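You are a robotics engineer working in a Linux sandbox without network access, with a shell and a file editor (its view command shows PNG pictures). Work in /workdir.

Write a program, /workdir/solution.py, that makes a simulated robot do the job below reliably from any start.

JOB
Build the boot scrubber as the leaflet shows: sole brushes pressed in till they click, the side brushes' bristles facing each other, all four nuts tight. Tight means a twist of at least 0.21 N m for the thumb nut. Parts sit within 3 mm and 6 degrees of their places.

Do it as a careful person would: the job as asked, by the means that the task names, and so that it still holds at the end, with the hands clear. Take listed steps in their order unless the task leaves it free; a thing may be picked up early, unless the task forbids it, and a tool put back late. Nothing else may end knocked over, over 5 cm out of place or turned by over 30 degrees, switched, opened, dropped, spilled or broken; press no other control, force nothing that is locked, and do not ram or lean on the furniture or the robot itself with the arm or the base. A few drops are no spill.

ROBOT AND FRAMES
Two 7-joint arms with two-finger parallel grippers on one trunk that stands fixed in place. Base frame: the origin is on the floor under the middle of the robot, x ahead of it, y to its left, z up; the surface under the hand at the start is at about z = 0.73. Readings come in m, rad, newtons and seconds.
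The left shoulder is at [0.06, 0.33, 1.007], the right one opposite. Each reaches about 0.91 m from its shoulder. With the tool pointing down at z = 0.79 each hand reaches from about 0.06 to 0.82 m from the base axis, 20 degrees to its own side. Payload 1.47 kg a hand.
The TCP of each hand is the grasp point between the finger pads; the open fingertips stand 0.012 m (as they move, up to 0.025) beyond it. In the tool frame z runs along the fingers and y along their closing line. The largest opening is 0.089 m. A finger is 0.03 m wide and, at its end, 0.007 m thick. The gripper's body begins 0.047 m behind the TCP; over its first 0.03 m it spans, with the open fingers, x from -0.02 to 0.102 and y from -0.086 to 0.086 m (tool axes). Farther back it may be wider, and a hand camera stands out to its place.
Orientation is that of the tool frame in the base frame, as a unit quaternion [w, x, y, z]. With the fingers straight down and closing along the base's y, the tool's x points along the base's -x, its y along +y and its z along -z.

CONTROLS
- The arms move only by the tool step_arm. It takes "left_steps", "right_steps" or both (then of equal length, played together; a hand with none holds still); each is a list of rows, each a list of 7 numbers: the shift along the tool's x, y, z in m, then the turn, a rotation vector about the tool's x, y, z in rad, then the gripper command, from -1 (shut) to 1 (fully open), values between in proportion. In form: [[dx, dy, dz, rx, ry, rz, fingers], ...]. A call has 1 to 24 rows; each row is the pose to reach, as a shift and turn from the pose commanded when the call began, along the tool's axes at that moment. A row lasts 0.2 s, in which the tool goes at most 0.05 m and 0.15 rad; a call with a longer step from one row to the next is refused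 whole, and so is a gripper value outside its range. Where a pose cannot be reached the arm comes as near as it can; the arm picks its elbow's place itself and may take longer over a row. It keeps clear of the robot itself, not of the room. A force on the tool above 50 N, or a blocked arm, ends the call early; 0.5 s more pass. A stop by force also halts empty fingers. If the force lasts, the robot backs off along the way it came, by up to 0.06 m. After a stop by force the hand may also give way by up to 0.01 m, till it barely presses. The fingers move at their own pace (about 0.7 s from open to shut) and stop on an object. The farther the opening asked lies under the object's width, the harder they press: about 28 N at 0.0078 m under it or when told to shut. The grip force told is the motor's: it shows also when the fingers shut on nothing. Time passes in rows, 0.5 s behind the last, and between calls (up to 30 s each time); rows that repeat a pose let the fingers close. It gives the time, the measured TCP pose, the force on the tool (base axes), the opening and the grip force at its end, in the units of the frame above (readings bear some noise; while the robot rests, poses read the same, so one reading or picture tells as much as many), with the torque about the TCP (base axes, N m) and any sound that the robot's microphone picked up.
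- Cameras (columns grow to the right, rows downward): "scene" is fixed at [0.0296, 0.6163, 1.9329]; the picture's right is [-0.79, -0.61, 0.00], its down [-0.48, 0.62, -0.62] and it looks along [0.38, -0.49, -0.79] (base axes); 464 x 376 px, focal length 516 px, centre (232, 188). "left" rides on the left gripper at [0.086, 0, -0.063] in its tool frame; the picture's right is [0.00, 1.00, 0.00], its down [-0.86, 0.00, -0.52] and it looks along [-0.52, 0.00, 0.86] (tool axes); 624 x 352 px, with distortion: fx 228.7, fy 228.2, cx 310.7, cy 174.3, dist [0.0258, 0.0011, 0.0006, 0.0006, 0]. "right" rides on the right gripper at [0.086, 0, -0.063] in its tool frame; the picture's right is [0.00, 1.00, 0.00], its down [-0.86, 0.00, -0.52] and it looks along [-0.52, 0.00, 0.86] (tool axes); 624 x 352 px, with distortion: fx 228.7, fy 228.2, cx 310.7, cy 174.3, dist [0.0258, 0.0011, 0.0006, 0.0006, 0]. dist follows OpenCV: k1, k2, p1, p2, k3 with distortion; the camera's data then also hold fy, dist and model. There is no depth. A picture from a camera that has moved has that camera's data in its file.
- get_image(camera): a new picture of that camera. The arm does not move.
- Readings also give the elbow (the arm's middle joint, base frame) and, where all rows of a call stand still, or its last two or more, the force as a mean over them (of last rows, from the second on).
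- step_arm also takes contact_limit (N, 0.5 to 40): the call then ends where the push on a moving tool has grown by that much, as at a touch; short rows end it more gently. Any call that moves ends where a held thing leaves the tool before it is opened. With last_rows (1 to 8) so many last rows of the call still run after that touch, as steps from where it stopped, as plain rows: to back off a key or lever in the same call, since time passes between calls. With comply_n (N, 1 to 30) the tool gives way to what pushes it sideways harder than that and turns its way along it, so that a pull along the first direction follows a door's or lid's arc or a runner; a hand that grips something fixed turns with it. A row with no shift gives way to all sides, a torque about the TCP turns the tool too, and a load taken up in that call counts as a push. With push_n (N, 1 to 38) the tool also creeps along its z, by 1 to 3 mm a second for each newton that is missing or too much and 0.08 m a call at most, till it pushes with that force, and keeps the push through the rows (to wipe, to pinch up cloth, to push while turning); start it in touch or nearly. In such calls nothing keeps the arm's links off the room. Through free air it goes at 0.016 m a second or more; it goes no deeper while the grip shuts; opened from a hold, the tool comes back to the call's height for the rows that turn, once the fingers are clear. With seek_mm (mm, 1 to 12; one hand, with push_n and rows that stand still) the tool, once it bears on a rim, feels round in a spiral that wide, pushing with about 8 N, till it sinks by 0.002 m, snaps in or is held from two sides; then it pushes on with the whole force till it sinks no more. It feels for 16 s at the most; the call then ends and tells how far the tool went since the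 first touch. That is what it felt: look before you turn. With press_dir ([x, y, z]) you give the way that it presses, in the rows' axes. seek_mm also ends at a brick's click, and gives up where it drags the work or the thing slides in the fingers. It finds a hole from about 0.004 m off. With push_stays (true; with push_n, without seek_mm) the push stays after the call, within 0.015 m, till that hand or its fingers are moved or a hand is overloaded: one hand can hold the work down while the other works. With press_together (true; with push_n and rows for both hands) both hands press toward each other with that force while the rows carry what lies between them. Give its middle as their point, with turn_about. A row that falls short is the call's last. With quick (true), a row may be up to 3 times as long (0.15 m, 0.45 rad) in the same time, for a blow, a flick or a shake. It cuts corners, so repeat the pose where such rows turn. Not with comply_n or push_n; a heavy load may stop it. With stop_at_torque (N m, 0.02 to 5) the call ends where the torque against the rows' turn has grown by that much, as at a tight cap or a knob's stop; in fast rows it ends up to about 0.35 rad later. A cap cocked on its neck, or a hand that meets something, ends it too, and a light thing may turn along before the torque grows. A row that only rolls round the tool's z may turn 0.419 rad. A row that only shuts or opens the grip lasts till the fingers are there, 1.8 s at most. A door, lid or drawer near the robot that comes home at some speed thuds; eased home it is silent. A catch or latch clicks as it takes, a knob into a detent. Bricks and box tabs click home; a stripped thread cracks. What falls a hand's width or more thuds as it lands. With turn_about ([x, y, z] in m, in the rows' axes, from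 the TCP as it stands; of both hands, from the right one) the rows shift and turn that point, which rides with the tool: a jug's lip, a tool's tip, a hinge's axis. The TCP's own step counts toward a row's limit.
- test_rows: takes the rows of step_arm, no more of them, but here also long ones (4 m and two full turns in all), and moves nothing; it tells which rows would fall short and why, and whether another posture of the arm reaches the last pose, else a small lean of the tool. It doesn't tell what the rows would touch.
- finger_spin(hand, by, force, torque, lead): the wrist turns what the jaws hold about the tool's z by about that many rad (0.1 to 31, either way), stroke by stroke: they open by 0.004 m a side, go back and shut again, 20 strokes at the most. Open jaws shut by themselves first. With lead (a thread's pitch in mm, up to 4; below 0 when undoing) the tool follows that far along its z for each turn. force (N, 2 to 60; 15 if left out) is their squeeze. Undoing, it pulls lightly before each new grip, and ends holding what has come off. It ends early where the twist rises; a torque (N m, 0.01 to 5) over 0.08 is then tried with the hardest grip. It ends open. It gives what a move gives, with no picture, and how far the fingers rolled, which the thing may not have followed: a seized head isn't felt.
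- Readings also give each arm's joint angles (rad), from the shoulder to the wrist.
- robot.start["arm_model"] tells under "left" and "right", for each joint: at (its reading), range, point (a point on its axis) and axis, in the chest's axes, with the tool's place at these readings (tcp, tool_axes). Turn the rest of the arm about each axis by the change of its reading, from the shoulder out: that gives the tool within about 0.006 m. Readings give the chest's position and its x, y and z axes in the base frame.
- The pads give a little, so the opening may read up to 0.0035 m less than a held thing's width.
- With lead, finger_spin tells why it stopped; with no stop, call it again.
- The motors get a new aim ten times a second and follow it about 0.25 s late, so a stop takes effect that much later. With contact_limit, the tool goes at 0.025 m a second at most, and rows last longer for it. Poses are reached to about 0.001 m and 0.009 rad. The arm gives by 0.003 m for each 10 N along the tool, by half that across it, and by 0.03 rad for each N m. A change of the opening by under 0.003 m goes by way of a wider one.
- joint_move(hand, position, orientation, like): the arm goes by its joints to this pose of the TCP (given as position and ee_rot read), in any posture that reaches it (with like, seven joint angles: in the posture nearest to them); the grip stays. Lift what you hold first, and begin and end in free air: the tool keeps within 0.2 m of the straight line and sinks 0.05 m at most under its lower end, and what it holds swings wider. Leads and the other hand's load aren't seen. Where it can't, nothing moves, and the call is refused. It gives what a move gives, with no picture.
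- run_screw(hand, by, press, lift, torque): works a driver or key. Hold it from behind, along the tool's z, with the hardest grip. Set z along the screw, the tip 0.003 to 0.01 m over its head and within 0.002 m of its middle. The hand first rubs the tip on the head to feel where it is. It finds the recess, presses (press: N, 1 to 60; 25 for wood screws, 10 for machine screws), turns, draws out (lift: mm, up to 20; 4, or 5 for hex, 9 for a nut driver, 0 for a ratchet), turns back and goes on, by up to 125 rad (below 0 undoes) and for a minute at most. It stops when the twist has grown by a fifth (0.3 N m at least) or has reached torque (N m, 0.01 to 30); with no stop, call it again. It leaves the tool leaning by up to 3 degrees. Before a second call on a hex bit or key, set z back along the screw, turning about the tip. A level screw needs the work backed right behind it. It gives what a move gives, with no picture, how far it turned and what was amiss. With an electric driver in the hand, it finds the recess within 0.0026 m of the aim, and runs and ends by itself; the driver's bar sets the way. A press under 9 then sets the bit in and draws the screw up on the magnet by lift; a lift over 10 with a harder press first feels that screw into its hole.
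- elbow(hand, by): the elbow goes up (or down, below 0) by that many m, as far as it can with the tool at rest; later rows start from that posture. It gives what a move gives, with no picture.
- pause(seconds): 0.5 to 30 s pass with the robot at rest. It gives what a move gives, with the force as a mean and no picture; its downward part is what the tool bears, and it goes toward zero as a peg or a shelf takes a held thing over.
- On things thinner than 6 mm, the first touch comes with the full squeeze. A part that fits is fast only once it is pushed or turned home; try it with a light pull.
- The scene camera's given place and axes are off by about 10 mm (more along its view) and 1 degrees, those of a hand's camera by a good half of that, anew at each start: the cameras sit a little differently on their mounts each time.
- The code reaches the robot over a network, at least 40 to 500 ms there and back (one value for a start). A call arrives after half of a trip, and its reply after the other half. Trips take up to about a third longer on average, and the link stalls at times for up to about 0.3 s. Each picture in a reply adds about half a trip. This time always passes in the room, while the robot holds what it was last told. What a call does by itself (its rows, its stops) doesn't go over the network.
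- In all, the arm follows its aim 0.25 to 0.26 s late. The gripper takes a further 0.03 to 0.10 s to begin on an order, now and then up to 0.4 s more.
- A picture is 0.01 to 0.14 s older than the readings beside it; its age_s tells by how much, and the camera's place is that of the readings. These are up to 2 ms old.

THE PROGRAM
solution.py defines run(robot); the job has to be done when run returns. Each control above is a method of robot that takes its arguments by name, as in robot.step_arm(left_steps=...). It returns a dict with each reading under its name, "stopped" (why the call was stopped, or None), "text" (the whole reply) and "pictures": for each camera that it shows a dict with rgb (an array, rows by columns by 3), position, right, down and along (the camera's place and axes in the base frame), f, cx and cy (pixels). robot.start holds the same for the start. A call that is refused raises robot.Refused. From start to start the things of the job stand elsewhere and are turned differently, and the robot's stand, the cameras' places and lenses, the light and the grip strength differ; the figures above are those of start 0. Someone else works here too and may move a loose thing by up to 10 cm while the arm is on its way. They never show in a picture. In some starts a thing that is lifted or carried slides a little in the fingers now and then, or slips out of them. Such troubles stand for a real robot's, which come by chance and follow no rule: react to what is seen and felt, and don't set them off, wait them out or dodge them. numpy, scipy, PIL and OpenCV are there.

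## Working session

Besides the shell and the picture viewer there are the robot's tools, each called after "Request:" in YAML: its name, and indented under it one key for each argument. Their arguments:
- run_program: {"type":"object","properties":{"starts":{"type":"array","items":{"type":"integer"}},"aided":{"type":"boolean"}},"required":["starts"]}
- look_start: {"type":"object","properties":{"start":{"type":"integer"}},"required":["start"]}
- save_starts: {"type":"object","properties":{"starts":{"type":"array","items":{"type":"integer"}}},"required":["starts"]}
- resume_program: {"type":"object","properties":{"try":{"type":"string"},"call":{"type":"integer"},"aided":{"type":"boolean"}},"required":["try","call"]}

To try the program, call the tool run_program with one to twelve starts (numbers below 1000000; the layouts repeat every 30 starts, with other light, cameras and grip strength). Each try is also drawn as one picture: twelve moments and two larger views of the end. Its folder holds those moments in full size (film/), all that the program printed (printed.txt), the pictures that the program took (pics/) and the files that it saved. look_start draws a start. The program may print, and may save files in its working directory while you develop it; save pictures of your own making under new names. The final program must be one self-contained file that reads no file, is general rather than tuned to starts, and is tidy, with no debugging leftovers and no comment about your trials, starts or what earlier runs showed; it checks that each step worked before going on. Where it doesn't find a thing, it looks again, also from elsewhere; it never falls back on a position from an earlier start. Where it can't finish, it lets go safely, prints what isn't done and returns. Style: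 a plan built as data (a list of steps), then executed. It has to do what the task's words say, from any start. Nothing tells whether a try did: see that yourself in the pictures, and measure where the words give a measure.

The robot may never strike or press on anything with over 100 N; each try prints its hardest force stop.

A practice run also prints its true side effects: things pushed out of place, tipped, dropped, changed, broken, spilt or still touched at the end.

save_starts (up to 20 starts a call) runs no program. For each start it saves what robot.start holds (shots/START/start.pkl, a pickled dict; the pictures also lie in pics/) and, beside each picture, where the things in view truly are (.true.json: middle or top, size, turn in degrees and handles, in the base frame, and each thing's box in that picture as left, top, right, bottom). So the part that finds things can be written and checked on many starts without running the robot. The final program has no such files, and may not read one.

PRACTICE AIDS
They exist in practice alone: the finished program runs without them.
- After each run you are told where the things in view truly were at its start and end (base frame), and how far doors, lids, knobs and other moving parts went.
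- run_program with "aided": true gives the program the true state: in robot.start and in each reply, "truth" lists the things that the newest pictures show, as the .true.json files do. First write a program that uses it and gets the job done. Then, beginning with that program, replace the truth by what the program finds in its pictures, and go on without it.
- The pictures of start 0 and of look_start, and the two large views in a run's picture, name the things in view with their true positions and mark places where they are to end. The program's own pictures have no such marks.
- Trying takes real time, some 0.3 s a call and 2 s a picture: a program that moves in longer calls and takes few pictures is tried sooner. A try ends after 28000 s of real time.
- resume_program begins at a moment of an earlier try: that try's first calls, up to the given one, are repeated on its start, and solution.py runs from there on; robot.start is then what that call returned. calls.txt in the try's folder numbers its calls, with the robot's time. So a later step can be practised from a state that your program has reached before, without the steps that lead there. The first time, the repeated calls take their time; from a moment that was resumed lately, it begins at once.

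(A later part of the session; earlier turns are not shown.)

```bash
cd /workdir; ls; wc src/*.py; cat src/s1_geometry.py
```

```text
ba0.py
build.py
cal0.pkl
cal0.py
cl.py
col0.py
core.py
dump.py
ed.py
fake.py
geo.py
ins.py
lib0.py
lib1.py
mk_hand.py
mont.py
off.py
pic.py
pics
pv.py
rep.py
runs
shots
show.py
slips.py
solution.py
src
src_v1
stalls.py
start0
t1.py
t5.py
t6.py
t7.py
t8.py
t_cal.py
t_cover.py
t_grip.py
t_hand.py
t_leaf.py
t_leaf2.py
t_leaf3.py
t_off.py
t_parts.py
t_plan.py
t_reg.py
t_route.py
t_seat.py
t_side.py
truth.py
v
   26   215  1463 src/dev_collect.py
    4    12   130 src/dev_nospin.py
    7    37   276 src/dev_onespin.py
   64   368  3305 src/dev_rec.py
    1     6    43 src/dev_short.py
   47   364  2670 src/dev_topple.py
  373  1906 15331 src/s1_geometry.py
  253  1562 12985 src/s2_vision.py
  188  1067  9485 src/s3_arm.py
  217  1156  9551 src/s4_parts.py
  314  2039 16179 src/s5_plan.py
  513  2834 25713 src/s6_work.py
 2007 11566 97131 total
"""Builds the boot scrubber in the order of its leaflet.

Both hand cameras are first calibrated on the scrubber's base. The loose parts are then found by
their colours and fitted with edge models. PLAN lists the fifteen fittings; for each one a part,
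an arm and a grasp are chosen, and every step is checked by sight or by feel before the next.
"""
import contextlib
import functools
import itertools
from dataclasses import dataclass

import cv2
import numpy as np
from scipy import ndimage
from scipy.spatial.transform import Rotation


class Setback(Exception):
    """Something did not go as planned; the table is looked over again and the step retried."""


class Refusal(Setback):
    """The robot refused a call, and nothing has moved."""


# ------------------------------------------------------------------------------------ poses

X, Y, Z = np.eye(3)


def turn(vector):
    return cv2.Rodrigues(np.asarray(vector, float))[0]


def turn_of(matrix):
    return Rotation.from_matrix(matrix[:3, :3]).as_rotvec()


def pose(position=(0, 0, 0), rotation=np.eye(3)):
    frame = np.eye(4)
    frame[:3, :3], frame[:3, 3] = rotation, position
    return frame


def spin(vector):
    return pose(rotation=turn(vector))


def inverse(frame):
    return pose(-frame[:3, :3].T @ frame[:3, 3], frame[:3, :3].T)


def carry(frame, points):
    return np.asarray(points) @ frame[:3, :3].T + frame[:3, 3]


def shifted(frame, shift):
    return pose(shift) @ frame


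def twisted(frame, twist, centre):
    """The frame turned about a point by twist[3:] and shifted by twist[:3]."""
    return pose(centre + twist[:3]) @ spin(twist[3:]) @ pose(-centre) @ frame


def between(first, second, share):
    step = inverse(first) @ second
    return first @ pose(share * step[:3, 3], turn(share * turn_of(step)))


def downward(yaw, pitch=0.0):
    """Tool orientation with the fingers down; a positive pitch lifts the camera."""
    return turn(yaw * Z) @ turn(pitch * Y) @ np.diag([-1.0, 1.0, -1.0])


def length(vectors):
    return np.linalg.norm(vectors, axis=-1)


def unit(vectors):
    return vectors / np.maximum(length(vectors), 1e-12)[..., None]


def angle(first, second):
    return float(np.arccos(np.clip(first @ second, -1, 1)))


def ramp(values, low, high):
    return np.clip((values - low) / (high - low), 0, 1)


# ----------------------------------------------------------------------------------- solids

class Solids:
    """A bundle of boxes and cylinders, for clearances and for lines of sight."""

    def __init__(self, frames=(), halves=(), rounds=()):
        self.frames = np.reshape(frames, (-1, 4, 4))
        self.halves = np.reshape(halves, (-1, 3))
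        self.rounds = np.array(rounds, bool)

    def __add__(self, other):
        return Solids(np.r_[self.frames, other.frames], np.r_[self.halves, other.halves],
                      np.r_[self.rounds, other.rounds])

    def at(self, frame):
        return Solids(frame @ self.frames, self.halves, self.rounds)

    def grown(self, margin):
        return Solids(self.frames, self.halves + margin, self.rounds)

    def _local(self, points):
        return (points[None] - self.frames[:, None, :3, 3]) @ self.frames[:, :3, :3]

    def _distances(self, points):
        local = self._local(points)
        over = np.abs(local) - self.halves[:, None]
        radial = np.hypot(local[self.rounds, :, 0], local[self.rounds, :, 1])
        over[self.rounds, :, 0] = radial - self.halves[self.rounds, :1]
        over[self.rounds, :, 1] = -1
        return length(np.maximum(over, 0)) + np.minimum(over.max(2), 0)

    def near(self, point, radius):
        keep = self._distances(np.array([point]))[:, 0] < radius
        return Solids(self.frames[keep], self.halves[keep], self.rounds[keep])

    def distance(self, points):
        """Signed distance of each point from the nearest solid."""
        return self._distances(points).min(0, initial=1.0)

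    def hide(self, eye, points):
        """Which points cannot be seen from the eye."""
        origin = self._local(eye[None])
        ray = self._local(points) - origin + 1e-12
        first, second = (self.halves[:, None] - origin) / ray, (-self.halves[:, None] - origin) / ray
        enter, leave = np.minimum(first, second).max(2), np.maximum(first, second).min(2)
        origin, ray = origin[self.rounds, :, :2], ray[self.rounds, :, :2]
        nearest = np.clip(-(origin * ray).sum(2) / (ray * ray).sum(2), enter[self.rounds], leave[self.rounds])
        hit = (enter < leave) & (enter > 0) & (enter < 1)
        hit[self.rounds] &= length(origin + np.minimum(nearest, 1)[..., None] * ray) < self.halves[self.rounds, :1]
        return hit.any(0)

    def skin(self, spacing):
        """Points that cover the surfaces."""
        clouds = []
        for frame, half, is_round in zip(self.frames, self.halves, self.rounds):
            axes = [np.linspace(-1, 1, 1 + int(np.ceil(2 * h / spacing))) for h in half]
            cloud = np.stack(np.meshgrid(*axes), -1).reshape(-1, 3)
            cloud = cloud[np.abs(cloud).max(1) == 1]
            if is_round:
                cloud[:, :2] = unit(cloud[:, :2]) * np.abs(cloud[:, :2]).max(1)[:, None]
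            clouds.append(carry(frame, cloud * half))
        return np.concatenate(clouds)


def box(xs, ys, zs):
    spans = np.array([xs, ys, zs], float)
    return Solids(pose(spans.mean(1)), np.ptp(spans, axis=1) / 2, [False])


def cylinder(radius, zs, x=0.0, y=0.0):
    return Solids(pose([x, y, np.mean(zs)]), [radius, radius, np.ptp(zs) / 2], [True])


def beam(first, second, across, width, thickness):
    """A box from one point to another, `width` wide in the direction `across`."""
    first, second = np.array(first, float), np.array(second, float)
    along = unit(second - first)
    across = unit(across - along * (across @ along))
    frame = pose((first + second) / 2, np.c_[across, np.cross(along, across), along])
    return Solids(frame, [width / 2, thickness / 2, length(second - first) / 2], [False])


def bundle(solids):
    return sum(solids, Solids())


def clearance(solids, points):
    return solids.distance(points).min()


def span(half, middle=0.0):
    return middle - half, middle + half


# ------------------------------------------------------------------------------ edge models

# Weights of red, green and blue whose sum is higher inside an outline than outside it;
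# a 1 at the end asks for the hue alone, whatever the shade.
BRIGHT, DARK, GREEN = (0.5, 0, 0.5, 0), (-0.3, -0.4, -0.3, 0), (0, 1, -1, 0)
WOOD, WOOD_HUE = (1, 0, -1, 0), (1, 0, -1, 1)
RED, RED_HUE, BRASS_HUE = (1, 0, 0, 0), (1, -1, 0, 1), (-1, 1, 0, 1)


def rectangle(xs, ys):
    (left, right), (low, high) = sorted(xs), sorted(ys)
    return np.array([[left, low], [right, low], [right, high], [left, high]])


def circle(radius, x=0.0, y=0.0):
    sides = 24 if radius > 0.006 else 16
    angles = np.arange(sides) * 2 * np.pi / sides
    return np.c_[np.cos(angles), np.sin(angles)] * radius / np.cos(np.pi / sides) + [x, y]


def edge(first, second, out, faces, colour, weight, crease=False):
    """Rows of: point, tangent, outward direction, both face normals, colour, weight, crease."""
    count = max(1, round(length(second - first) / 0.004))
    rest = np.r_[unit(second - first), unit(out), faces[0], faces[1], colour, weight, crease]
    return [np.r_[first + (second - first) * (k + 0.5) / count, rest] for k in range(count)]


def sides_of(corners, z):
    corners = np.c_[corners, np.full(len(corners), z)]
    return [(a, b, np.cross(unit(b - a), Z)) for a, b in zip(corners, np.roll(corners, -1, 0))]


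def face(corners, z, facing, colour, weight=1.0):
    """The outline of a flat patch that faces up (1) or down (-1)."""
    return [row for a, b, out in sides_of(corners, z)
            for row in edge(a, b, out, (facing * Z, 0 * Z), colour, weight)]


def prism(corners, zs, colour, weight=1.0, crease=False):
    """A prism's edges, which count on its silhouette, or as creases between a lit and a shaded face."""
    sides, rise, rows = sides_of(corners, zs[0]), (zs[1] - zs[0]) * Z, []
    for (a, b, out), (_, _, beyond) in zip(sides, sides[1:] + sides[:1]):
        rows += edge(a, b, out - Z, (out, -Z), colour, weight, crease)
        rows += edge(a + rise, b + rise, out + Z, (out, Z), colour, weight, crease)
        rows += edge(b, b + rise, out + beyond, (out, beyond), colour, weight, crease)
    return rows


def turned(rows, frame):
    rows = np.array(rows)
    vectors = rows[:, 3:15].reshape(-1, 4, 3) @ frame[:3, :3].T
    return list(np.c_[carry(frame, rows[:, :3]), vectors.reshape(-1, 12), rows[:, 15:]])


# ------------------------------------------------------------------------------ the gripper

OPEN = 0.0889
CAMERA_TILT = np.arcsin(0.5175)
CAMERA = pose([0.086, 0, -0.0632], turn(-CAMERA_TILT * Y) @ turn(np.pi / 2 * Z))
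HAND = bundle([
    box(span(0.028), span(0.053), (-0.078, -0.047)), box(span(0.037), span(0.054), (-0.16, -0.078)),
    box((-0.058, -0.03), span(0.015), (-0.125, -0.077)), cylinder(0.05, (-0.29, -0.16)),
    beam([0.083, 0, -0.069], [0.101, 0, -0.094], Y, 0.03, 0.026),
    beam([0.09, 0, -0.089], [0.037, 0, -0.121], Y, 0.016, 0.012)])
HAND_SKIN = HAND.skin(0.014)


def fingertip(gap):
    """How far the fingertips stand beyond the TCP; they swing on a link."""
    return np.sqrt(0.055 ** 2 - (gap / 2 - 0.0081) ** 2) - 0.030


def fingers(gap):
    half, tip = gap / 2, fingertip(gap)
    knee = [0, np.interp(half, [0, 0.018, 0.0445], [0.047, 0.063, 0.080]),
            np.interp(half, [0, 0.018, 0.0445], [-0.041, -0.048, -0.060])]
    finger = bundle([
        box(span(0.016), (half, half + 0.007), (tip - 0.009, tip)),
        box(span(0.016), (half, half + 0.0135), (tip - 0.042, tip - 0.008)),
        beam([0, half + 0.008, tip - 0.042], [0, 0.02 + 0.35 * (half - 0.008), -0.05], X, 0.028, 0.013),
        beam([0, half + 0.009, tip - 0.048], knee, X, 0.014, 0.014),
        beam(knee, [0, 0.05, -0.085], X, 0.014, 0.016)])
    return finger + finger.at(spin(np.pi * Z))


@functools.cache
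def finger_skin_of(millimetres):
    return fingers(millimetres / 1000).skin(0.0065)


def finger_skin(gap):
    return finger_skin_of(round(1000 * gap))


# ------------------------------------------------------------------------------ the station
# Its frame lies on the floor under the middle of the scrubber's base.

TABLE = 0.730
BOARD = TABLE + 0.012
PLATE = BOARD + 0.010
STUD_TOP = PLATE + 0.099
BOARD_SPAN = (-0.215, 0.145), span(0.44)
PLATE_SPAN = span(0.135), span(0.12)
POCKETS = (-0.062, 0.0, 0.062)
SLOTS = (-0.12, 0.12)
STUDS = [(x, y) for y in (0.092, -0.092) for x in (0.065, -0.065)]


def bracket(x, y, inner, wall, reach):
    """The three walls of a U that opens toward the middle of the base."""
    end, outer = y + np.sign(y) * wall, inner + wall
    return [((x - outer, x + outer), (y, end))] + [
        ((x + side * inner, x + side * outer), (y - np.sign(y) * reach, y)) for side in (-1, 1)]


POCKET_WALLS = [w for x in POCKETS for y in span(0.0605) for w in bracket(x, y, 0.0185, 0.003, 0.030)]
SLOT_WALLS = [w for x in SLOTS for y in span(0.0705) for w in bracket(x, y, 0.0035, 0.004, 0.020)]
POCKET_TOP, SLOT_TOP = PLATE + 0.0075, PLATE + 0.0195
BASE_EDGES = np.array(
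    [row for w in POCKET_WALLS for row in face(rectangle(*w), POCKET_TOP, 1, BRIGHT)]
    + [row for w in SLOT_WALLS for row in face(rectangle(*w), SLOT_TOP, 1, BRIGHT)]
    + prism(rectangle(*PLATE_SPAN), (BOARD, PLATE), GREEN, 0.3))
STUD_SOLIDS = bundle(cylinder(0.004, (PLATE, STUD_TOP), x, y) for x, y in STUDS)
FLOORS = bundle([box((-0.25, 0.6), (-0.62, 0.8), (TABLE - 0.04, TABLE)),
                 box(*BOARD_SPAN, (TABLE, BOARD)), box(*PLATE_SPAN, (BOARD, PLATE))])
FITTINGS = bundle(
    [box(*w, (PLATE, POCKET_TOP)) for w in POCKET_WALLS] + [box(*w, (PLATE, SLOT_TOP)) for w in SLOT_WALLS]
    + [box(BOARD_SPAN[0], span(0.006, y), (BOARD, BOARD + 0.014)) for y in span(0.434)]
    + [box(span(0.011, x), span(0.017, y), (BOARD, BOARD + 0.014))
       for x in (-0.105, -0.035) for y in span(0.062, -0.30)]
    + [cylinder(0.004, (BOARD, BOARD + 0.014), -0.17, y) for y in (0.205, 0.265, 0.325, 0.385)])
WALLS = bundle([box((-0.8, 0.8), (-0.9, -0.605), (TABLE, 1.8)), box(span(0.35), (-0.62, -0.55), (0.995, 1.065)),
                box((0.56, 0.8), span(0.9), (TABLE, 1.8))])
LEAFLET_WIDTH, LEAFLET_LEAN = 0.424, 0.48
LEAFLET = box((-0.008, 0.16), span(LEAFLET_WIDTH / 2 + 0.008), (0, 0.31))
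TRUNK = bundle([box((-0.2, 0.16), span(0.45), (0.6, 0.75))]
               + [cylinder(0.115, (0.75, 1.08), 0.06, y) for y in span(0.33)])


# -------------------------------------------------------------------------------- the parts
# A part's frame lies in the middle of its underside, x along it and z up, as it is fitted.

@dataclass(eq=False)
class Kind:
    name: str
    count: int
    solids: Solids
    edges: list
    middle: tuple
    is_round: bool = False
    close_edges: list = None  # for the close view of the part between the fingers

    def __post_init__(self):
        self.close_edges = np.array(self.close_edges or self.edges)
        self.edges, self.middle = np.array(self.edges), np.array(self.middle)
        self.skin = self.solids.skin(0.006)


def both_ends(corners, height, colour, weight=1.0):
    return face(corners, height, 1, colour, weight) + face(corners, 0, -1, colour, weight)


SOLE = Kind('sole brush', 3,
            box(span(0.06), span(0.018), (0, 0.018)) + box(span(0.057), span(0.016), (0.018, 0.04)),
            prism(rectangle(span(0.06), span(0.018)), (0.0024, 0.0185), WOOD_HUE)
            + prism(rectangle(span(0.0604), span(0.0185)), (0.0024, 0.0185), WOOD, 0.5, crease=True)
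            + prism(rectangle(span(0.0555), span(0.0137)), (0.018, 0.038), DARK, 0.2),
            (0, 0, 0.02), close_edges=prism(rectangle(span(0.06), span(0.018)), (0.0004, 0.0176), WOOD_HUE))
BAR = Kind('mud bar', 2, box(span(0.07), span(0.003), (0, 0.048)),
           face(rectangle(span(0.0697), span(0.0023)), 0.047, 1, BRIGHT),
           (0, 0, 0.024), close_edges=face(rectangle(span(0.07), span(0.003)), 0.046, 1, BRIGHT))
SLEEVE = Kind('sleeve', 4, cylinder(0.01, (0, 0.045)),
              both_ends(circle(0.0098), 0.045, BRIGHT) + both_ends(circle(0.0041), 0.045, DARK),
              (0, 0, 0.0225), True)
SIDE_BLOCK = box(span(0.095), span(0.013), (0, 0.04))
SIDE = Kind('side brush', 2, SIDE_BLOCK + box(span(0.086), (0.013, 0.038), (0.003, 0.037)),
            prism(rectangle(span(0.095), span(0.0132)), (0.0007, 0.04), WOOD)
            + prism(rectangle(span(0.0952), span(0.0134)), (0, 0.04), WOOD, 0.5, crease=True)
            + [row for x in span(0.065) for row in both_ends(circle(0.0045, x), 0.04, DARK, 2)]
            + prism(rectangle(span(0.087), (0.013, 0.038)), (0.005, 0.035), DARK, 0.2),
            (0, 0.0125, 0.02))
NUT = Kind('thumb nut', 4, cylinder(0.0075, (0, 0.005)) + cylinder(0.015, (0.005, 0.016)),
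           prism(circle(0.0146), (0.0062, 0.0148), RED_HUE)
           + prism(circle(0.0146), (0.0062, 0.0148), RED, 0.5, crease=True)
           + face(circle(0.0071), 0.016, 1, BRASS_HUE) + both_ends(circle(0.0038), 0.016, DARK)
           + prism(circle(0.0075), (0, 0.005), BRASS_HUE, 0.5),
           (0, 0, 0.008), True)
KINDS = (SOLE, BAR, SLEEVE, SIDE, NUT)
```

```bash
cd /workdir; cat src/s2_vision.py src/s3_arm.py
```

```text
# ----------------------------------------------------------------------------------- vision

BOARD_BLUE = np.array([88, 108, 136], np.float32)
ZOOM = 4


def finer(grid):
    return cv2.resize(grid.astype(np.float32), None, fx=ZOOM, fy=ZOOM)


class View:
    """A picture from a hand's camera, with what the robot itself hides in it."""

    def __init__(self, arm, picture, robot_solids):
        self.arm, self.raw, self.blockers = arm, np.asarray(picture['rgb'], np.float32), robot_solids
        axes = Rotation.from_matrix(np.c_[picture['right'], picture['down'], picture['along']]).as_matrix()
        self.stated = pose(picture['position'], axes) @ inverse(CAMERA)
        self.offset = arm.pose[:3, 3] - self.stated[:3, 3]
        self.focal = np.array([picture['f'], picture['fy']])
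        self.centre = np.array([picture['cx'], picture['cy']]) - 0.5
        self.lens = picture['dist']

    @property
    def tool(self):
        return pose(self.arm.bias[:3]) @ self.stated @ pose(self.arm.bias[3:])

    @property
    def camera(self):
        return self.tool @ self.arm.mount

    def project(self, points):
        """Pixels of the points, and whether each lies within the picture."""
        local = carry(inverse(self.camera), points)
        x, y = np.moveaxis(local[..., :2] / np.maximum(local[..., 2:], 1e-3), -1, 0)
        k1, k2, p1, p2, _ = self.lens
        square = x * x + y * y
        radial = 1 + square * (k1 + k2 * square)
        bent = np.stack([x * radial + 2 * p1 * x * y + p2 * (square + 2 * x * x),
                         y * radial + 2 * p2 * x * y + p1 * (square + 2 * y * y)], -1)
        pixels = np.clip(bent * self.focal + self.centre, -1e4, 1e4)
        inside = (local[..., 2] > 0.015) & ((pixels > 2) & (pixels < np.array(self.raw.shape[1::-1]) - 3)).all(-1)
        return pixels, inside

    def colours(self, pixels):
        return cv2.remap(self.raw, pixels.astype(np.float32), None, cv2.INTER_LINEAR,
                         borderMode=cv2.BORDER_REPLICATE) * self.arm.gain

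    def from_above(self, grid):
        """The picture laid on a grid of points, made finer by ZOOM, and how much each cell counts."""
        pixels, seen = self.project(grid)
        eye = self.camera[:3, 3]
        seen[seen] = ~self.blockers.grown(0.003).hide(eye, grid[seen])
        weight = cv2.erode((seen * ramp(length(grid - eye), 0.6, 0.4)).astype(np.float32), np.ones((3, 3)))
        return self.colours(finer(pixels)), finer(weight)

    def match(self, edges, frame, reach, own=Solids(), others=Solids()):
        """Seeks the model's visible edges in the picture, `reach` metres to either side.

        Returns the edge points, the pixels that each moves across its edge per metre, the offsets
        found in pixels (nan where there is no edge) and the weights.
        """
        eye = self.camera[:3, 3]
        points = carry(frame, edges[:, :3])
        tangent, out, first, second = np.moveaxis(edges[:, 3:15].reshape(-1, 4, 3) @ frame[:3, :3].T, 1, 0)
        sight = unit(eye - points)
        front, back = (first * sight).sum(1), (second * sight).sum(1)
        pixels, inside = self.project(points)
        crease, lighter = edges[:, 20] > 0, first[:, 2] - second[:, 2]
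        shows = np.where(crease, (np.minimum(front, back) > 0.2) & (np.abs(lighter) > 0.6),
                         np.where(second.any(1), front * back < 0, front > 0.2))
        index = np.flatnonzero(inside & shows)
        outside = points[index] + 0.0015 * out[index] + 0.002 * sight[index]
        out = np.where(crease[:, None], (second - first) * lighter[:, None], out)
        index = index[~(self.blockers.grown(0.0015) + others + own.at(frame).grown(-0.0005)).hide(eye, outside)]
        if not len(index):
            return np.zeros((0, 3)), np.zeros((0, 3)), np.zeros(0), np.zeros(0)
        points, pixels = points[index], pixels[index]
        rates = np.stack([self.project(points + 1e-4 * axis)[0] - pixels for axis in np.eye(3)], -1) / 1e-4
        along = np.einsum('nij,nj->ni', rates, tangent[index])
        normal = unit(along[:, ::-1] * [1, -1])
        normal *= np.sign(np.einsum('ni,nij,nj->n', normal, rates, out[index]))[:, None]
        rates = np.einsum('ni,nij->nj', normal, rates)

        spread = np.clip(reach * length(rates), 1.5, 14)
        steps = np.arange(-np.ceil(spread.max()) - 3, np.ceil(spread.max()) + 3.1, 0.5)
        colours = self.colours(pixels[:, None] + steps[None, :, None] * normal[:, None])
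        profile = (colours * edges[index, None, 15:18]).sum(2) * (350 / (colours.sum(2) + 60)) ** edges[index, 18:19]
        drop = -5 * ndimage.gaussian_filter1d(profile, 1.4, axis=1, order=1)
        peaks = (drop > np.roll(drop, 1, 1)) & (drop >= np.roll(drop, -1, 1)) & (np.abs(steps) <= spread[:, None])
        merit = np.where(peaks, drop * np.exp(-0.7 * (steps / spread[:, None]) ** 2), 0)
        rows, best = np.arange(len(index)), np.clip(merit.argmax(1), 1, len(steps) - 2)
        before, top, after = (drop[rows, best + k] for k in (-1, 0, 1))
        offsets = steps[best] + 0.25 * (before - after) / np.minimum(before - 2 * top + after, -1e-6)
        offsets[(merit[rows, best] <= 0) | (top < 11)] = np.nan
        weights = edges[index, 19] * np.minimum(length(along) / 500, 1)
        return points, rates, offsets, weights


def twist_rates(points, rates, centre):
    return np.c_[rates, np.cross(points - centre, rates)]


def robust_step(jacobian, offsets, weights, scale, stiffness, pull):
    """A least-squares step that ignores outliers and is drawn toward `pull` by `stiffness`."""
    found = ~np.isnan(offsets)
    jacobian, offsets, weights = jacobian[found], offsets[found], weights[found]
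    step = np.zeros(len(pull))
    for _ in range(4):
        trust = weights / (1 + ((offsets - jacobian @ step) / scale) ** 2)
        weighted = jacobian.T * trust
        step = np.linalg.solve(weighted @ jacobian + stiffness, weighted @ offsets + stiffness @ pull)
    return step


def stiffness_of(spreads, axes=np.eye(3)):
    """How firmly a pose is known: three shifts and three turns along the given axes."""
    both = np.kron(np.eye(2), axes)
    return both @ np.diag(np.array(spreads, float) ** -2) @ both.T


def agreement(offsets, weights):
    """The share of the expected edges that the pictures show, and how many were expected."""
    close = np.nan_to_num(np.exp(-0.5 * (offsets / 0.8) ** 2))
    return float(close @ weights / (weights.sum() + 2)), float(weights.sum())


def fit(views, edges, frame, centre, stiffness, reaches, own=Solids(), others=Solids()):
    """Moves a model onto its edges in the pictures. Returns its pose, agreement and evidence."""
    start = frame

    def matches(reach):
        return [np.concatenate(column) for column in zip(*(v.match(edges, frame, reach, own, others) for v in views))]

    for reach in reaches:
        points, rates, offsets, weights = matches(reach)
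        middle = carry(frame, centre)
        pull = np.r_[carry(start, centre) - middle, turn_of(start[:3, :3] @ frame[:3, :3].T)]
        step = robust_step(twist_rates(points, rates, middle), offsets, weights, max(0.5, 350 * reach), stiffness, pull)
        frame = twisted(frame, step, middle)
    return (frame, *agreement(*matches(0.002)[2:]))


def level_grid(frame, xs, ys, z, pitch):
    x, y = np.meshgrid(*(np.mean(ends) + pitch * np.arange(-count, count + 1) for ends in (xs, ys)
                         for count in [round(np.ptp(ends) / pitch / 2)]), indexing='ij')
    return carry(frame, np.stack([x, y, np.full(x.shape, z)], -1))


def channels(rgb):
    return (*np.moveaxis(rgb, -1, 0), rgb.sum(-1) + 30)


def is_green(rgb):
    red, green, blue, total = channels(rgb)
    return ramp((green - red) / total, 0.05, 0.09) * ramp((green - blue) / total, 0.0, 0.04)


def white_balance(views):
    """The gains that give the work board its usual blue."""
    pixels = np.concatenate([view.raw.reshape(-1, 3) for view in views])
    red, green, blue = pixels.T
    board = (blue > 1.12 * green) & (blue > 1.3 * red) & (blue > 50)
    return BOARD_BLUE / np.median(pixels[board], 0) if board.sum() > 2000 else np.ones(3, np.float32)


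def consensus(views, grid, test):
    """For each cell of the finer grid, the share of the pictures in which it passes a colour test."""
    votes, count = 0, 0
    for view in views:
        rgb, weight = view.from_above(grid)
        if weight.any():
            votes, count = votes + test(rgb) * weight, count + weight
    return votes / np.maximum(count, 0.5) + np.zeros_like(finer(grid)[..., 0])


def stencil(solids, yaw, reach, pitch):
    """A filter that averages over the footprint of some solids."""
    points = level_grid(spin(-yaw * Z), span(reach), span(reach), 0, pitch)
    inside = ramp(solids.distance(points.reshape(-1, 3)), pitch / 2, -pitch / 2).reshape(points.shape[:2])
    return (inside / inside.sum()).astype(np.float32)


def best_match(picture, grid, filters):
    """For each cell the best score among filters for several yaws, and that yaw's frames."""
    scores = np.stack([cv2.filter2D(picture, -1, kernel, borderType=cv2.BORDER_CONSTANT) for kernel in filters.values()])
    cells, yaws = finer(grid), np.array(list(filters))[scores.argmax(0)]
    return scores.max(0), lambda index: pose(cells[index], turn(yaws[index] * Z))


def peak(score):
    return np.unravel_index(score.argmax(), score.shape)


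def find_plate(views):
    """The station's frame, roughly, from the base's green plate; None if that is not in view."""
    pitch, plate = 0.004, box(*PLATE_SPAN, span(1))
    grid = level_grid(np.eye(4), (0.1, 1.0), span(0.6), PLATE, ZOOM * pitch)
    score, frame = best_match(consensus(views, grid, lambda rgb: is_green(rgb) - 0.4), grid,
                              {yaw: stencil(plate, yaw, 0.19, pitch) for yaw in np.linspace(-0.4, 0.4, 21)})
    return shifted(frame(peak(score)), -PLATE * Z) if score.max() > 0.2 else None


def find_brackets(view, station):
    """The station's frame shifted and turned so that the base's bright brackets match one picture."""
    pitch, walls = 0.001, bundle(box(*wall, span(1)) for wall in POCKET_WALLS)
    grid = level_grid(np.eye(4), span(0.12), span(0.104), POCKET_TOP, ZOOM * pitch)
    rgb, weight = view.from_above(carry(station, grid))
    white = rgb.min(2)
    score, frame = best_match(np.clip(white - cv2.GaussianBlur(white, (0, 0), 4), -40, 40) * weight, grid,
                              {yaw: stencil(walls, yaw, 0.09, pitch) for yaw in np.linspace(-0.06, 0.06, 7)})
    score[length(finer(grid)[..., :2]) > 0.03] = -np.inf
    return station @ shifted(frame(peak(score)), -POCKET_TOP * Z)


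def adjust(arm, views, guesses, station, reach, scale, firmness):
    """One joint step for the station's frame and the camera's mount. Returns the new frame."""
    blocks = []
    for view, guess in zip(views, guesses):
        points, rates, offsets, weights = view.match(BASE_EDGES, guess, reach, others=STUD_SOLIDS.at(guess))
        offsets = offsets + (rates * (points - carry(station @ inverse(guess), points))).sum(1)
        own_axes = np.kron(np.eye(2), view.camera[:3, :3])
        blocks.append((np.c_[twist_rates(points, rates, station[:3, 3]),
                             -twist_rates(points, rates, view.camera[:3, 3]) @ own_axes], offsets, weights))
    stiffness = firmness * np.diag(np.array([1, 1, 1e-6, 1e-6, 1e-6, 1] + [0.005] * 3 + [0.007] * 3) ** -2.0)
    drift = inverse(arm.mount) @ CAMERA
    step = robust_step(*map(np.concatenate, zip(*blocks)), scale, stiffness,
                       np.r_[np.zeros(6), drift[:3, 3], turn_of(drift)])
    arm.mount = arm.mount @ pose(step[6:9], turn(step[9:]))
    return twisted(station, step[:6], station[:3, 3])


def bias_of(views):
    """By how much the arm's readings differ from its camera's: one shift in the room, one in the hand."""
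    rates = np.concatenate([np.c_[np.eye(3), view.stated[:3, :3]] for view in views])
    return np.linalg.solve(rates.T @ rates + 0.05 * np.eye(6), rates.T @ np.ravel([view.offset for view in views]))


def calibrate(arm, close_views, other_views, station):
    """Fits the camera's mount and the station's frame together. Returns the frame."""
    arm.gain = white_balance(close_views)
    arm.mount, arm.bias = CAMERA.copy(), bias_of(close_views + other_views)
    guesses = [find_brackets(view, station) for view in close_views]
    station = pose(np.median([guess[:3, 3] for guess in guesses], 0),
                   turn(np.median([turn_of(guess) for guess in guesses], 0)))
    station = adjust(arm, close_views, guesses, station, 0.003, 5, 100)
    for reach in (0.003, 0.002):
        station = adjust(arm, close_views, [station] * len(close_views), station, reach, 1.5, 100)
    views = close_views + other_views
    for reach in (0.003, 0.003, 0.002, 0.0015, 0.001):
        station = adjust(arm, views, [station] * len(views), station, reach, 400 * reach, 3)
    return station


# --------------------------------------------------------------------------------- the arms

class Chain:
    """The kinematics of one arm, kept in the posture with the elbow straight up."""

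    FREE = [0, 1, 3, 4, 5, 6]

    def __init__(self, model, chest):
        self.home, self.limits = np.array(model['at']), np.array(model['range'])
        self.points, self.axes = carry(chest, model['point']), unit(np.array(model['axis']) @ chest[:3, :3].T)
        self.tool = chest @ pose(model['tcp'], Rotation.from_matrix(np.transpose(model['tool_axes'])).as_matrix())
        self.shoulder = self.points[0]

    def forward(self, angles):
        """The tool's pose, and a point on each joint's axis with its direction."""
        rotation, shift, points, axes = np.eye(3), np.zeros(3), [], []
        for point, axis, change in zip(self.points, self.axes, angles - self.home):
            points.append(rotation @ point + shift)
            axes.append(rotation @ axis)
            rotation = rotation @ turn(axis * change)
            shift = points[-1] - rotation @ point
        return pose(shift, rotation) @ self.tool, np.array(points), np.array(axes)

    def forearm(self, angles):
        """Points along the lower half of the forearm."""
        _, joints, _ = self.forward(angles)
        return np.linspace(joints[3], joints[5], 9)[4:]

    def wrist(self, target):
        flange = carry(target, -0.247 * Z)
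        outward = flange - self.shoulder
        return flange - 0.076 * unit(outward - target[:3, 2] * (outward @ target[:3, 2]))

    def stretch(self, target):
        return length(self.wrist(target) - self.shoulder)

    def solve(self, target, margin=0.04):
        """Joint angles for a pose of the tool, or None if it is out of comfortable reach."""
        if not 0.13 < self.stretch(target) < 0.642:
            return None
        outward = self.wrist(target) - self.shoulder
        angles = np.array([np.arctan2(outward[1], outward[0]) * self.axes[0, 2], 0.2, 0, 1.9, 0, 1.0, 0])
        for _ in range(40):
            frame, points, axes = self.forward(angles)
            error = np.r_[target[:3, 3] - frame[:3, 3], 0.3 * turn_of(target[:3, :3] @ frame[:3, :3].T)]
            if length(error) < 2e-4:
                angles[6] = (angles[6] + np.pi) % (2 * np.pi) - np.pi
                room = np.minimum(angles - self.limits[:, 0], self.limits[:, 1] - angles)
                return angles if room.min() > margin and angles[3] > 0.6 and angles[5] > 0.15 else None
            jacobian = np.r_[np.cross(axes, frame[:3, 3] - points).T, 0.3 * axes.T][:, self.FREE]
            step = jacobian.T @ np.linalg.solve(jacobian @ jacobian.T + 1e-4 * np.eye(6), error)
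            angles[self.FREE] += step * min(1, 0.5 / np.abs(step[:5]).max())
        return None


class Arm:
    """One arm with its gripper and camera. `aim` is the commanded pose, `pose` the measured one."""

    def __init__(self, robot, name):
        start = robot.start
        self.robot, self.name, self.side = robot, name, 1 if name == 'left' else -1
        self.chain = Chain(start['arm_model'][name], pose(start['chest position'], np.transpose(start['chest axes'])))
        self.mount, self.bias, self.gain = CAMERA.copy(), np.zeros(6), np.ones(3, np.float32)
        self.rest = pose([0.30, self.side * 0.36, 1.22], downward(self.side * np.pi / 2))
        self.opening, self.heard_click = OPEN, False
        self.held, self.move = None, None  # the part in the tool's frame, and the move that took it
        self.read(start)
        self.aim = self.pose.copy()

    def read(self, reply):
        w, x, y, z = reply[self.name + '_ee_rot']
        self.pose = pose(reply[self.name + '_position'], Rotation.from_quat([x, y, z, w]).as_matrix())
        self.force = np.array(reply[self.name + '_contact_force'])
        self.torque = np.array(reply[self.name + '_ft_torque'])
        self.angles = np.array(reply[self.name + '_joint angles'])
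        self.gap = reply[self.name + '_finger_gap']

    def call(self, control, **arguments):
        """Runs a control and returns why it was stopped, or ''."""
        try:
            reply = getattr(self.robot, control)(**arguments)
        except self.robot.Refused as refusal:
            raise Refusal(f'{control} was refused: {refusal}')
        self.read(reply)
        self.heard_click |= any(word in line for line in reply['text'].splitlines() if line.startswith('heard')
                                for word in ('snap', 'click'))
        stopped = reply['stopped'] or ''
        if 'left the tool' in stopped:
            self.aim = self.pose.copy()
            raise Setback(f'the part slipped from the {self.name} hand')
        return stopped

    def rows(self, targets, **options):
        steps = [inverse(self.aim) @ target for target in targets]
        grip = float(np.clip(2 * self.opening / OPEN - 1, -1, 1))
        rows = [[*step[:3, 3].tolist(), *turn_of(step).tolist(), grip] for step in steps]
        return self.call('step_arm', **{self.name + '_steps': rows}, **options)

    def line(self, target, step=0.03, settle=0, touch=None):
        """Moves straight to a pose. With `touch` it stops at that force; tells whether it arrived."""
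        start, move = self.aim, inverse(self.aim) @ target
        count = int(np.ceil(max(min(length(move[:3, 3]) / step, 24 - settle), length(turn_of(move)) / 0.12, 1)))
        targets = [between(start, target, (k + 1) / count) for k in range(count)] + [target] * settle
        stopped = self.rows(targets, **({'contact_limit': touch} if touch else {}))
        if not stopped:
            self.aim = target
        elif "on the row's line" in stopped:
            way = target[:3, 3] - start[:3, 3]
            share = (self.pose[:3, 3] - start[:3, 3]) @ way / max(way @ way, 1e-12)
            self.aim = between(start, target, np.clip(share, 0, 1))
        else:
            self.aim = self.pose.copy()
            if not touch:
                raise Setback(f'the {self.name} arm was stopped: {stopped}')
        return not stopped

    def follow(self, targets, touch):
        """Passes through a list of poses, unless it meets something with that force."""
        for first in range(0, len(targets), 24):
            stretch = targets[first:first + 24]
            stopped = self.rows(stretch, contact_limit=touch)
            self.aim = self.pose.copy() if stopped else stretch[-1]
            if stopped:
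                raise Setback(f'the {self.name} hand met something on its way')
            if length(self.pose[:3, 3] - self.aim[:3, 3]) > 0.006 or length(turn_of(inverse(self.pose) @ self.aim)) > 0.06:
                raise Setback(f'the {self.name} hand fell short on its way')

    def sink(self, depth):
        """Goes gently down till it touches, by `depth` at most."""
        count = int(np.ceil(max(depth, 0.001) / 0.03))
        for _ in range(count):
            if not self.line(shifted(self.aim, -depth / count * Z), step=0.00125, touch=3):
                return

    def swing(self, target, angles):
        """Goes to a pose by the joints. Tells whether the robot found a way there."""
        x, y, z, w = Rotation.from_matrix(target[:3, :3]).as_quat().tolist()
        try:
            stopped = self.call('joint_move', hand=self.name, position=target[:3, 3].tolist(),
                                orientation=[w, x, y, z], like=angles.tolist())
        except Refusal:
            return False
        self.aim = self.pose.copy() if stopped else target
        if stopped:
            raise Setback(f'the {self.name} arm was stopped: {stopped}')
        return True

    def grip(self, opening):
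        self.opening = min(opening, OPEN)
        if self.rows([self.aim]):
            self.aim = self.pose.copy()

    def exact(self, target):
        """The aim that brings the tool to a nearby pose, given how it lags behind its present aim."""
        lag = np.r_[self.aim[:3, 3] - self.pose[:3, 3], turn_of(self.aim[:3, :3] @ self.pose[:3, :3].T)]
        return twisted(target, np.clip(lag, -0.003, 0.003), target[:3, 3])

    def press(self, force, seek=None):
        """Pushes straight down; with `seek` it first feels round for a hole that many mm away."""
        self.rows([self.aim] * 3, push_n=force, press_dir=(-self.aim[2, :3]).tolist(),
                  **({'seek_mm': seek} if seek else {}))
        self.aim = self.pose.copy()

    def holds(self):
        return -0.0045 < self.gap - self.move.grasp.width < 0.002

    def height_over(self, goal):
        return (self.pose @ self.held.pose)[2, 3] - goal[2, 3]

    def tool_for(self, goal, height):
        """The tool's pose that holds the part at some height over a goal."""
        return shifted(goal, height * Z) @ inverse(self.held.pose)

    def solids(self):
        """The hand and the arm's links, where they stand now."""
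        _, joints, _ = self.chain.forward(self.angles)
        links = [beam(a, b, unit(np.cross(b - a, Z + 0.01)), 0.11, 0.11) for a, b in (joints[[0, 3]], joints[[3, 5]])]
        return (fingers(self.gap) + HAND).at(self.pose) + bundle(links)

    def load(self):
        return self.held.solids.at(self.pose) if self.held else Solids()

    def outline(self):
        """Points on the hand and on what it holds, in the tool's frame."""
        points = [HAND_SKIN, finger_skin(self.gap)[::3]]
        return np.concatenate(points + ([carry(self.held.pose, self.held.kind.skin[::2])] if self.held else []))
```

```bash
cd /workdir; cat src/s4_parts.py
```

```text
# ------------------------------------------------------------------------ finding the parts

def is_red(rgb):
    red, green, _, total = channels(rgb)
    return ramp((red - green) / total, 0.16, 0.22) * ramp(red, 95, 125)


def is_brown(rgb):
    red, green, _, total = channels(rgb)
    return ramp((red - green) / total, 0.04, 0.08) * ramp(green, 75, 55) * ramp(red, 135, 110)


def is_black(rgb):
    red, green, blue, total = channels(rgb)
    return ramp(total, 200, 140) * ramp(np.abs(red - blue) / total, 0.12, 0.07) * ramp((green - red) / total, 0.07, 0.04)


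def is_wood(rgb):
    return ramp(rgb[..., 0] - rgb[..., 2], 20, 120)


def is_white(rgb):
    red, _, blue, total = channels(rgb)
    return ramp(rgb.min(-1), 110, 150) * ramp(np.abs(red - blue) / total, 0.09, 0.05)


@dataclass(eq=False)
class Sign:
    """A patch of colour that gives a part away, and the ways in which the part may rest there."""
    kind: Kind
    test: object
    patch: Solids
    spot: tuple
    height: float
    rests: list
    least: float


def rests(rolls, turns):
    return [turn(2 * np.pi * k / turns * Z) @ turn(np.radians(roll) * X) for roll in rolls for k in range(turns)]


def strip(half_length, half_width):
    return box(span(half_length), span(half_width), span(1))


SIGNS = [
    Sign(SOLE, is_brown, strip(0.057, 0.016), (0, 0, 0.029), 0.028, rests([0], 1) + rests([90], 2), 0.3),
    Sign(SIDE, is_black, strip(0.085, 0.012), (0, 0.025, 0.02), 0.025, rests([0, 90], 2), 0.15),
    Sign(SIDE, is_wood, strip(0.095, 0.013), (0, 0, 0.04), 0.04, rests([0], 2), 0.1),
    Sign(BAR, is_white, strip(0.07, 0.003), (0, 0, 0.047), 0.047, rests([0], 1), 0.3),
    Sign(SLEEVE, is_white, cylinder(0.01, span(1)), (0, 0, 0.045), 0.045, rests([0], 1), 0.25),
    Sign(NUT, is_red, cylinder(0.013, span(1)), (0, 0, 0.0105), 0.012, rests([0, 180], 1) + rests([25], 6) + rests([65, 90], 10), 0.15)]
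ON_FLOOR = stiffness_of([0.01, 0.01, 1e-6, 1e-6, 1e-6, 0.1])


@dataclass(eq=False)
class Part:
    kind: Kind
    pose: np.ndarray
    score: float = 0.0

    @property
    def middle(self):
        return carry(self.pose, self.kind.middle)

    @property
    def solids(self):
        return self.kind.solids.at(self.pose)

    @property
    def tilt(self):
        return angle(self.pose[:3, 2], Z)

    def refit(self, views, stiffness, reaches, others):
        kind = self.kind
        frame, score, _ = fit(views, kind.edges, self.pose, kind.middle, stiffness, reaches, kind.solids,
                              others.near(self.middle, 0.2))
        return Part(kind, frame, score * (0.75 + 0.25 * bristles_shown(frame, views)) if kind is SIDE else score)


def bristles_shown(frame, views):
    """How well the pictures show black where a side brush in this pose has its bristles."""
    points, shares = carry(frame, np.linspace([-0.07, 0.03, 0.02], [0.07, 0.03, 0.02], 15)), []
    for view in views:
        pixels, seen = view.project(points)
        seen &= ~(view.blockers + SIDE_BLOCK.at(frame)).hide(view.camera[:3, 3], points)
        shares.extend(is_black(view.colours(pixels[None]))[0][seen])
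    return ramp(np.mean(shares), 0, 0.4) if shares else 0.5


def floor_height(station, points):
    local = carry(inverse(station), points)
    height = np.full(local.shape[:-1], TABLE)
    for (xs, ys), level in ((BOARD_SPAN, BOARD), (PLATE_SPAN, PLATE)):
        height[(local[..., 0] > xs[0]) & (local[..., 0] < xs[1]) & (np.abs(local[..., 1]) < ys[1])] = level
    return height


def best_views(views, point, count):
    """The nearest pictures that show a point."""
    showing = [view for view in views if view.project(point[None])[1][0]
               and not view.blockers.hide(view.camera[:3, 3], point[None])[0]]
    return sorted(showing, key=lambda view: length(view.camera[:3, 3] - point))[:count]


def spots_of(sign, views, station):
    """Frames on the floor under the places where the sign shows best."""
    pitch, reach = 0.002, sign.patch.halves[0, 0] + 0.014
    grid = level_grid(np.eye(4), (-0.29, 0.4), span(0.62), 0, ZOOM * pitch)
    points = carry(station, grid)
    points[..., 2] = floor_height(station, points) + sign.height
    yaws = [0.0] if sign.patch.rounds[0] else np.arange(36) * np.pi / 36
    inner, outer = sign.patch, sign.patch.grown(0.008)
    share = np.prod(inner.halves[0, :2]) / np.prod(outer.halves[0, :2])
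    score, frame = best_match(consensus(views, points, sign.test), grid, {
        yaw: (stencil(inner, yaw, reach, pitch) - stencil(outer, yaw, reach, pitch)) / (1 - share) for yaw in yaws})
    cells = finer(grid)
    for _ in range(sign.kind.count + 6):
        if score.max() < sign.least:
            break
        found = frame(peak(score))
        yield station @ found, score.max()
        score[outer.at(found).grown(0.004).distance(cells.reshape(-1, 3)).reshape(score.shape) < 0] = 0


def identify(sign, spot, views, station, others):
    """The part in that pose which explains the pictures of a spot best."""
    kind, floor = sign.kind, floor_height(station, spot[:3, 3])
    views = best_views(views, spot[:3, 3] + (floor + sign.height) * Z, 6)
    if not views:
        return Part(kind, spot)
    loose = stiffness_of([0.002, 0.002, 0.001] + [0.1 if kind.is_round else 0.015] * 3)
    guesses = []
    for rest in sign.rests:
        frame = spot @ pose(rotation=rest) @ pose(-np.array(sign.spot))
        guess = Part(kind, shifted(frame, (floor - carry(frame, kind.skin)[:, 2].min()) * Z))
        guesses.append(guess.refit(views, loose, (0.008, 0.005, 0.003), others))
        if kind.is_round and guesses[-1].score > 0.75:
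            break
    guesses.sort(key=lambda guess: -guess.score)
    if guesses[0].score < 0.15:
        return guesses[0]
    if not kind.is_round and guesses[0].score < 0.7:
        guesses[1:1] = [Part(kind, guesses[0].pose @ pose(shift * X)) for shift in span(0.018)]
    best = max((guess.refit(views, loose, (0.005, 0.003, 0.003, 0.002, 0.0015), others) for guess in guesses[:3]),
               key=lambda guess: guess.score)
    return settled(best, views, station, others)


def settled(part, views, station, others):
    """The part stood level on its floor, unless the pictures show that it leans."""
    kind, (along, _, up) = part.kind, part.pose[:3, :3].T
    if kind.is_round:
        across = unit(np.cross(Z, up)) if abs(up[2]) < 0.995 else station[:3, 1]
        across = unit(across - up * (across @ up))
        part = Part(kind, pose(part.pose[:3, 3], np.c_[np.cross(across, up), across, up]), part.score)
        along = part.pose[:3, 0]
    floor = floor_height(station, carry(part.pose, kind.skin)).max()
    if part.tilt > (0.16 if kind.is_round else 0.06) or part.middle[2] - kind.middle[2] > floor + 0.004:
        return part
    level = pose(part.middle, turn(np.arctan2(along[1], along[0]) * Z)) @ pose(-kind.middle)
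    level[2, 3] = floor if abs(level[2, 3] - floor) < 0.004 else level[2, 3]
    level = Part(kind, level).refit(views, ON_FLOOR, (0.003, 0.002, 0.0015), others)
    return level if level.score > part.score - 0.1 else part


def confirmed(part, views, station, others):
    """A part seen earlier, fitted afresh to new pictures."""
    views = best_views(views, part.middle, 6)
    if not views:
        return Part(part.kind, part.pose)
    loose = stiffness_of([0.002, 0.002, 0.001, 0.02, 0.02, 0.02])
    return settled(part.refit(views, loose, (0.004, 0.003, 0.002, 0.0015), others), views, station, others)


def overlap(first, second):
    points = np.r_[carry(second.pose, second.kind.skin), second.solids.frames[:, :3, 3]]
    return clearance(first.solids, points) < -0.003 or length(first.middle - second.middle) < 0.012


def find_parts(kind, count, views, station, others):
    """Up to `count` parts of a kind that are not among the `others`, the best seen first."""
    found = []
    for sign in (sign for sign in SIGNS if sign.kind is kind):
        for spot, _ in spots_of(sign, views, station):
            if sum(part.score > 0.6 for part in found) >= count:
                break
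            part = identify(sign, spot, views, station, others)
            rivals = [other for other in found if overlap(other, part)]
            if part.score > max([0.4] + [rival.score for rival in rivals]) and others.distance(part.middle[None])[0] > 0:
                found = [other for other in found if other not in rivals] + [part]
    return sorted(found, key=lambda part: -part.score)[:count]


def leaflet_frame(x, y, yaw):
    return pose([x, y, TABLE], turn(yaw * Z) @ turn(LEAFLET_LEAN * Y))


def find_leaflet(views, station):
    """The leaflet that stands behind the base, from the white margins of its foot and sides."""
    def margins(out):
        half = LEAFLET_WIDTH / 2
        return ([[0, y, -out] for y in np.linspace(-half, half, 14)[1:-1]]
                + [[0, y, z] for y in span(half + out) for z in np.linspace(0.02, 0.2, 8)])

    frames = np.array([station @ leaflet_frame(*place) for place in itertools.product(
        np.arange(0.17, 0.25, 0.008), np.arange(-0.08, 0.081, 0.008), np.arange(-0.24, 0.25, 0.03))])
    points = np.array(margins(-0.006) + margins(0.006)) @ frames[:, :3, :3].swapaxes(1, 2) + frames[:, None, :3, 3]
    score = 0
    for view in views:
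        pixels, seen = view.project(points)
        inside, outside = np.split(ramp(view.colours(pixels).min(-1), 90, 150), 2, axis=1)
        score = score + ((inside - outside) * np.logical_and(*np.split(seen, 2, axis=1))).sum(1)
    return LEAFLET.at(frames[score.argmax()])
```

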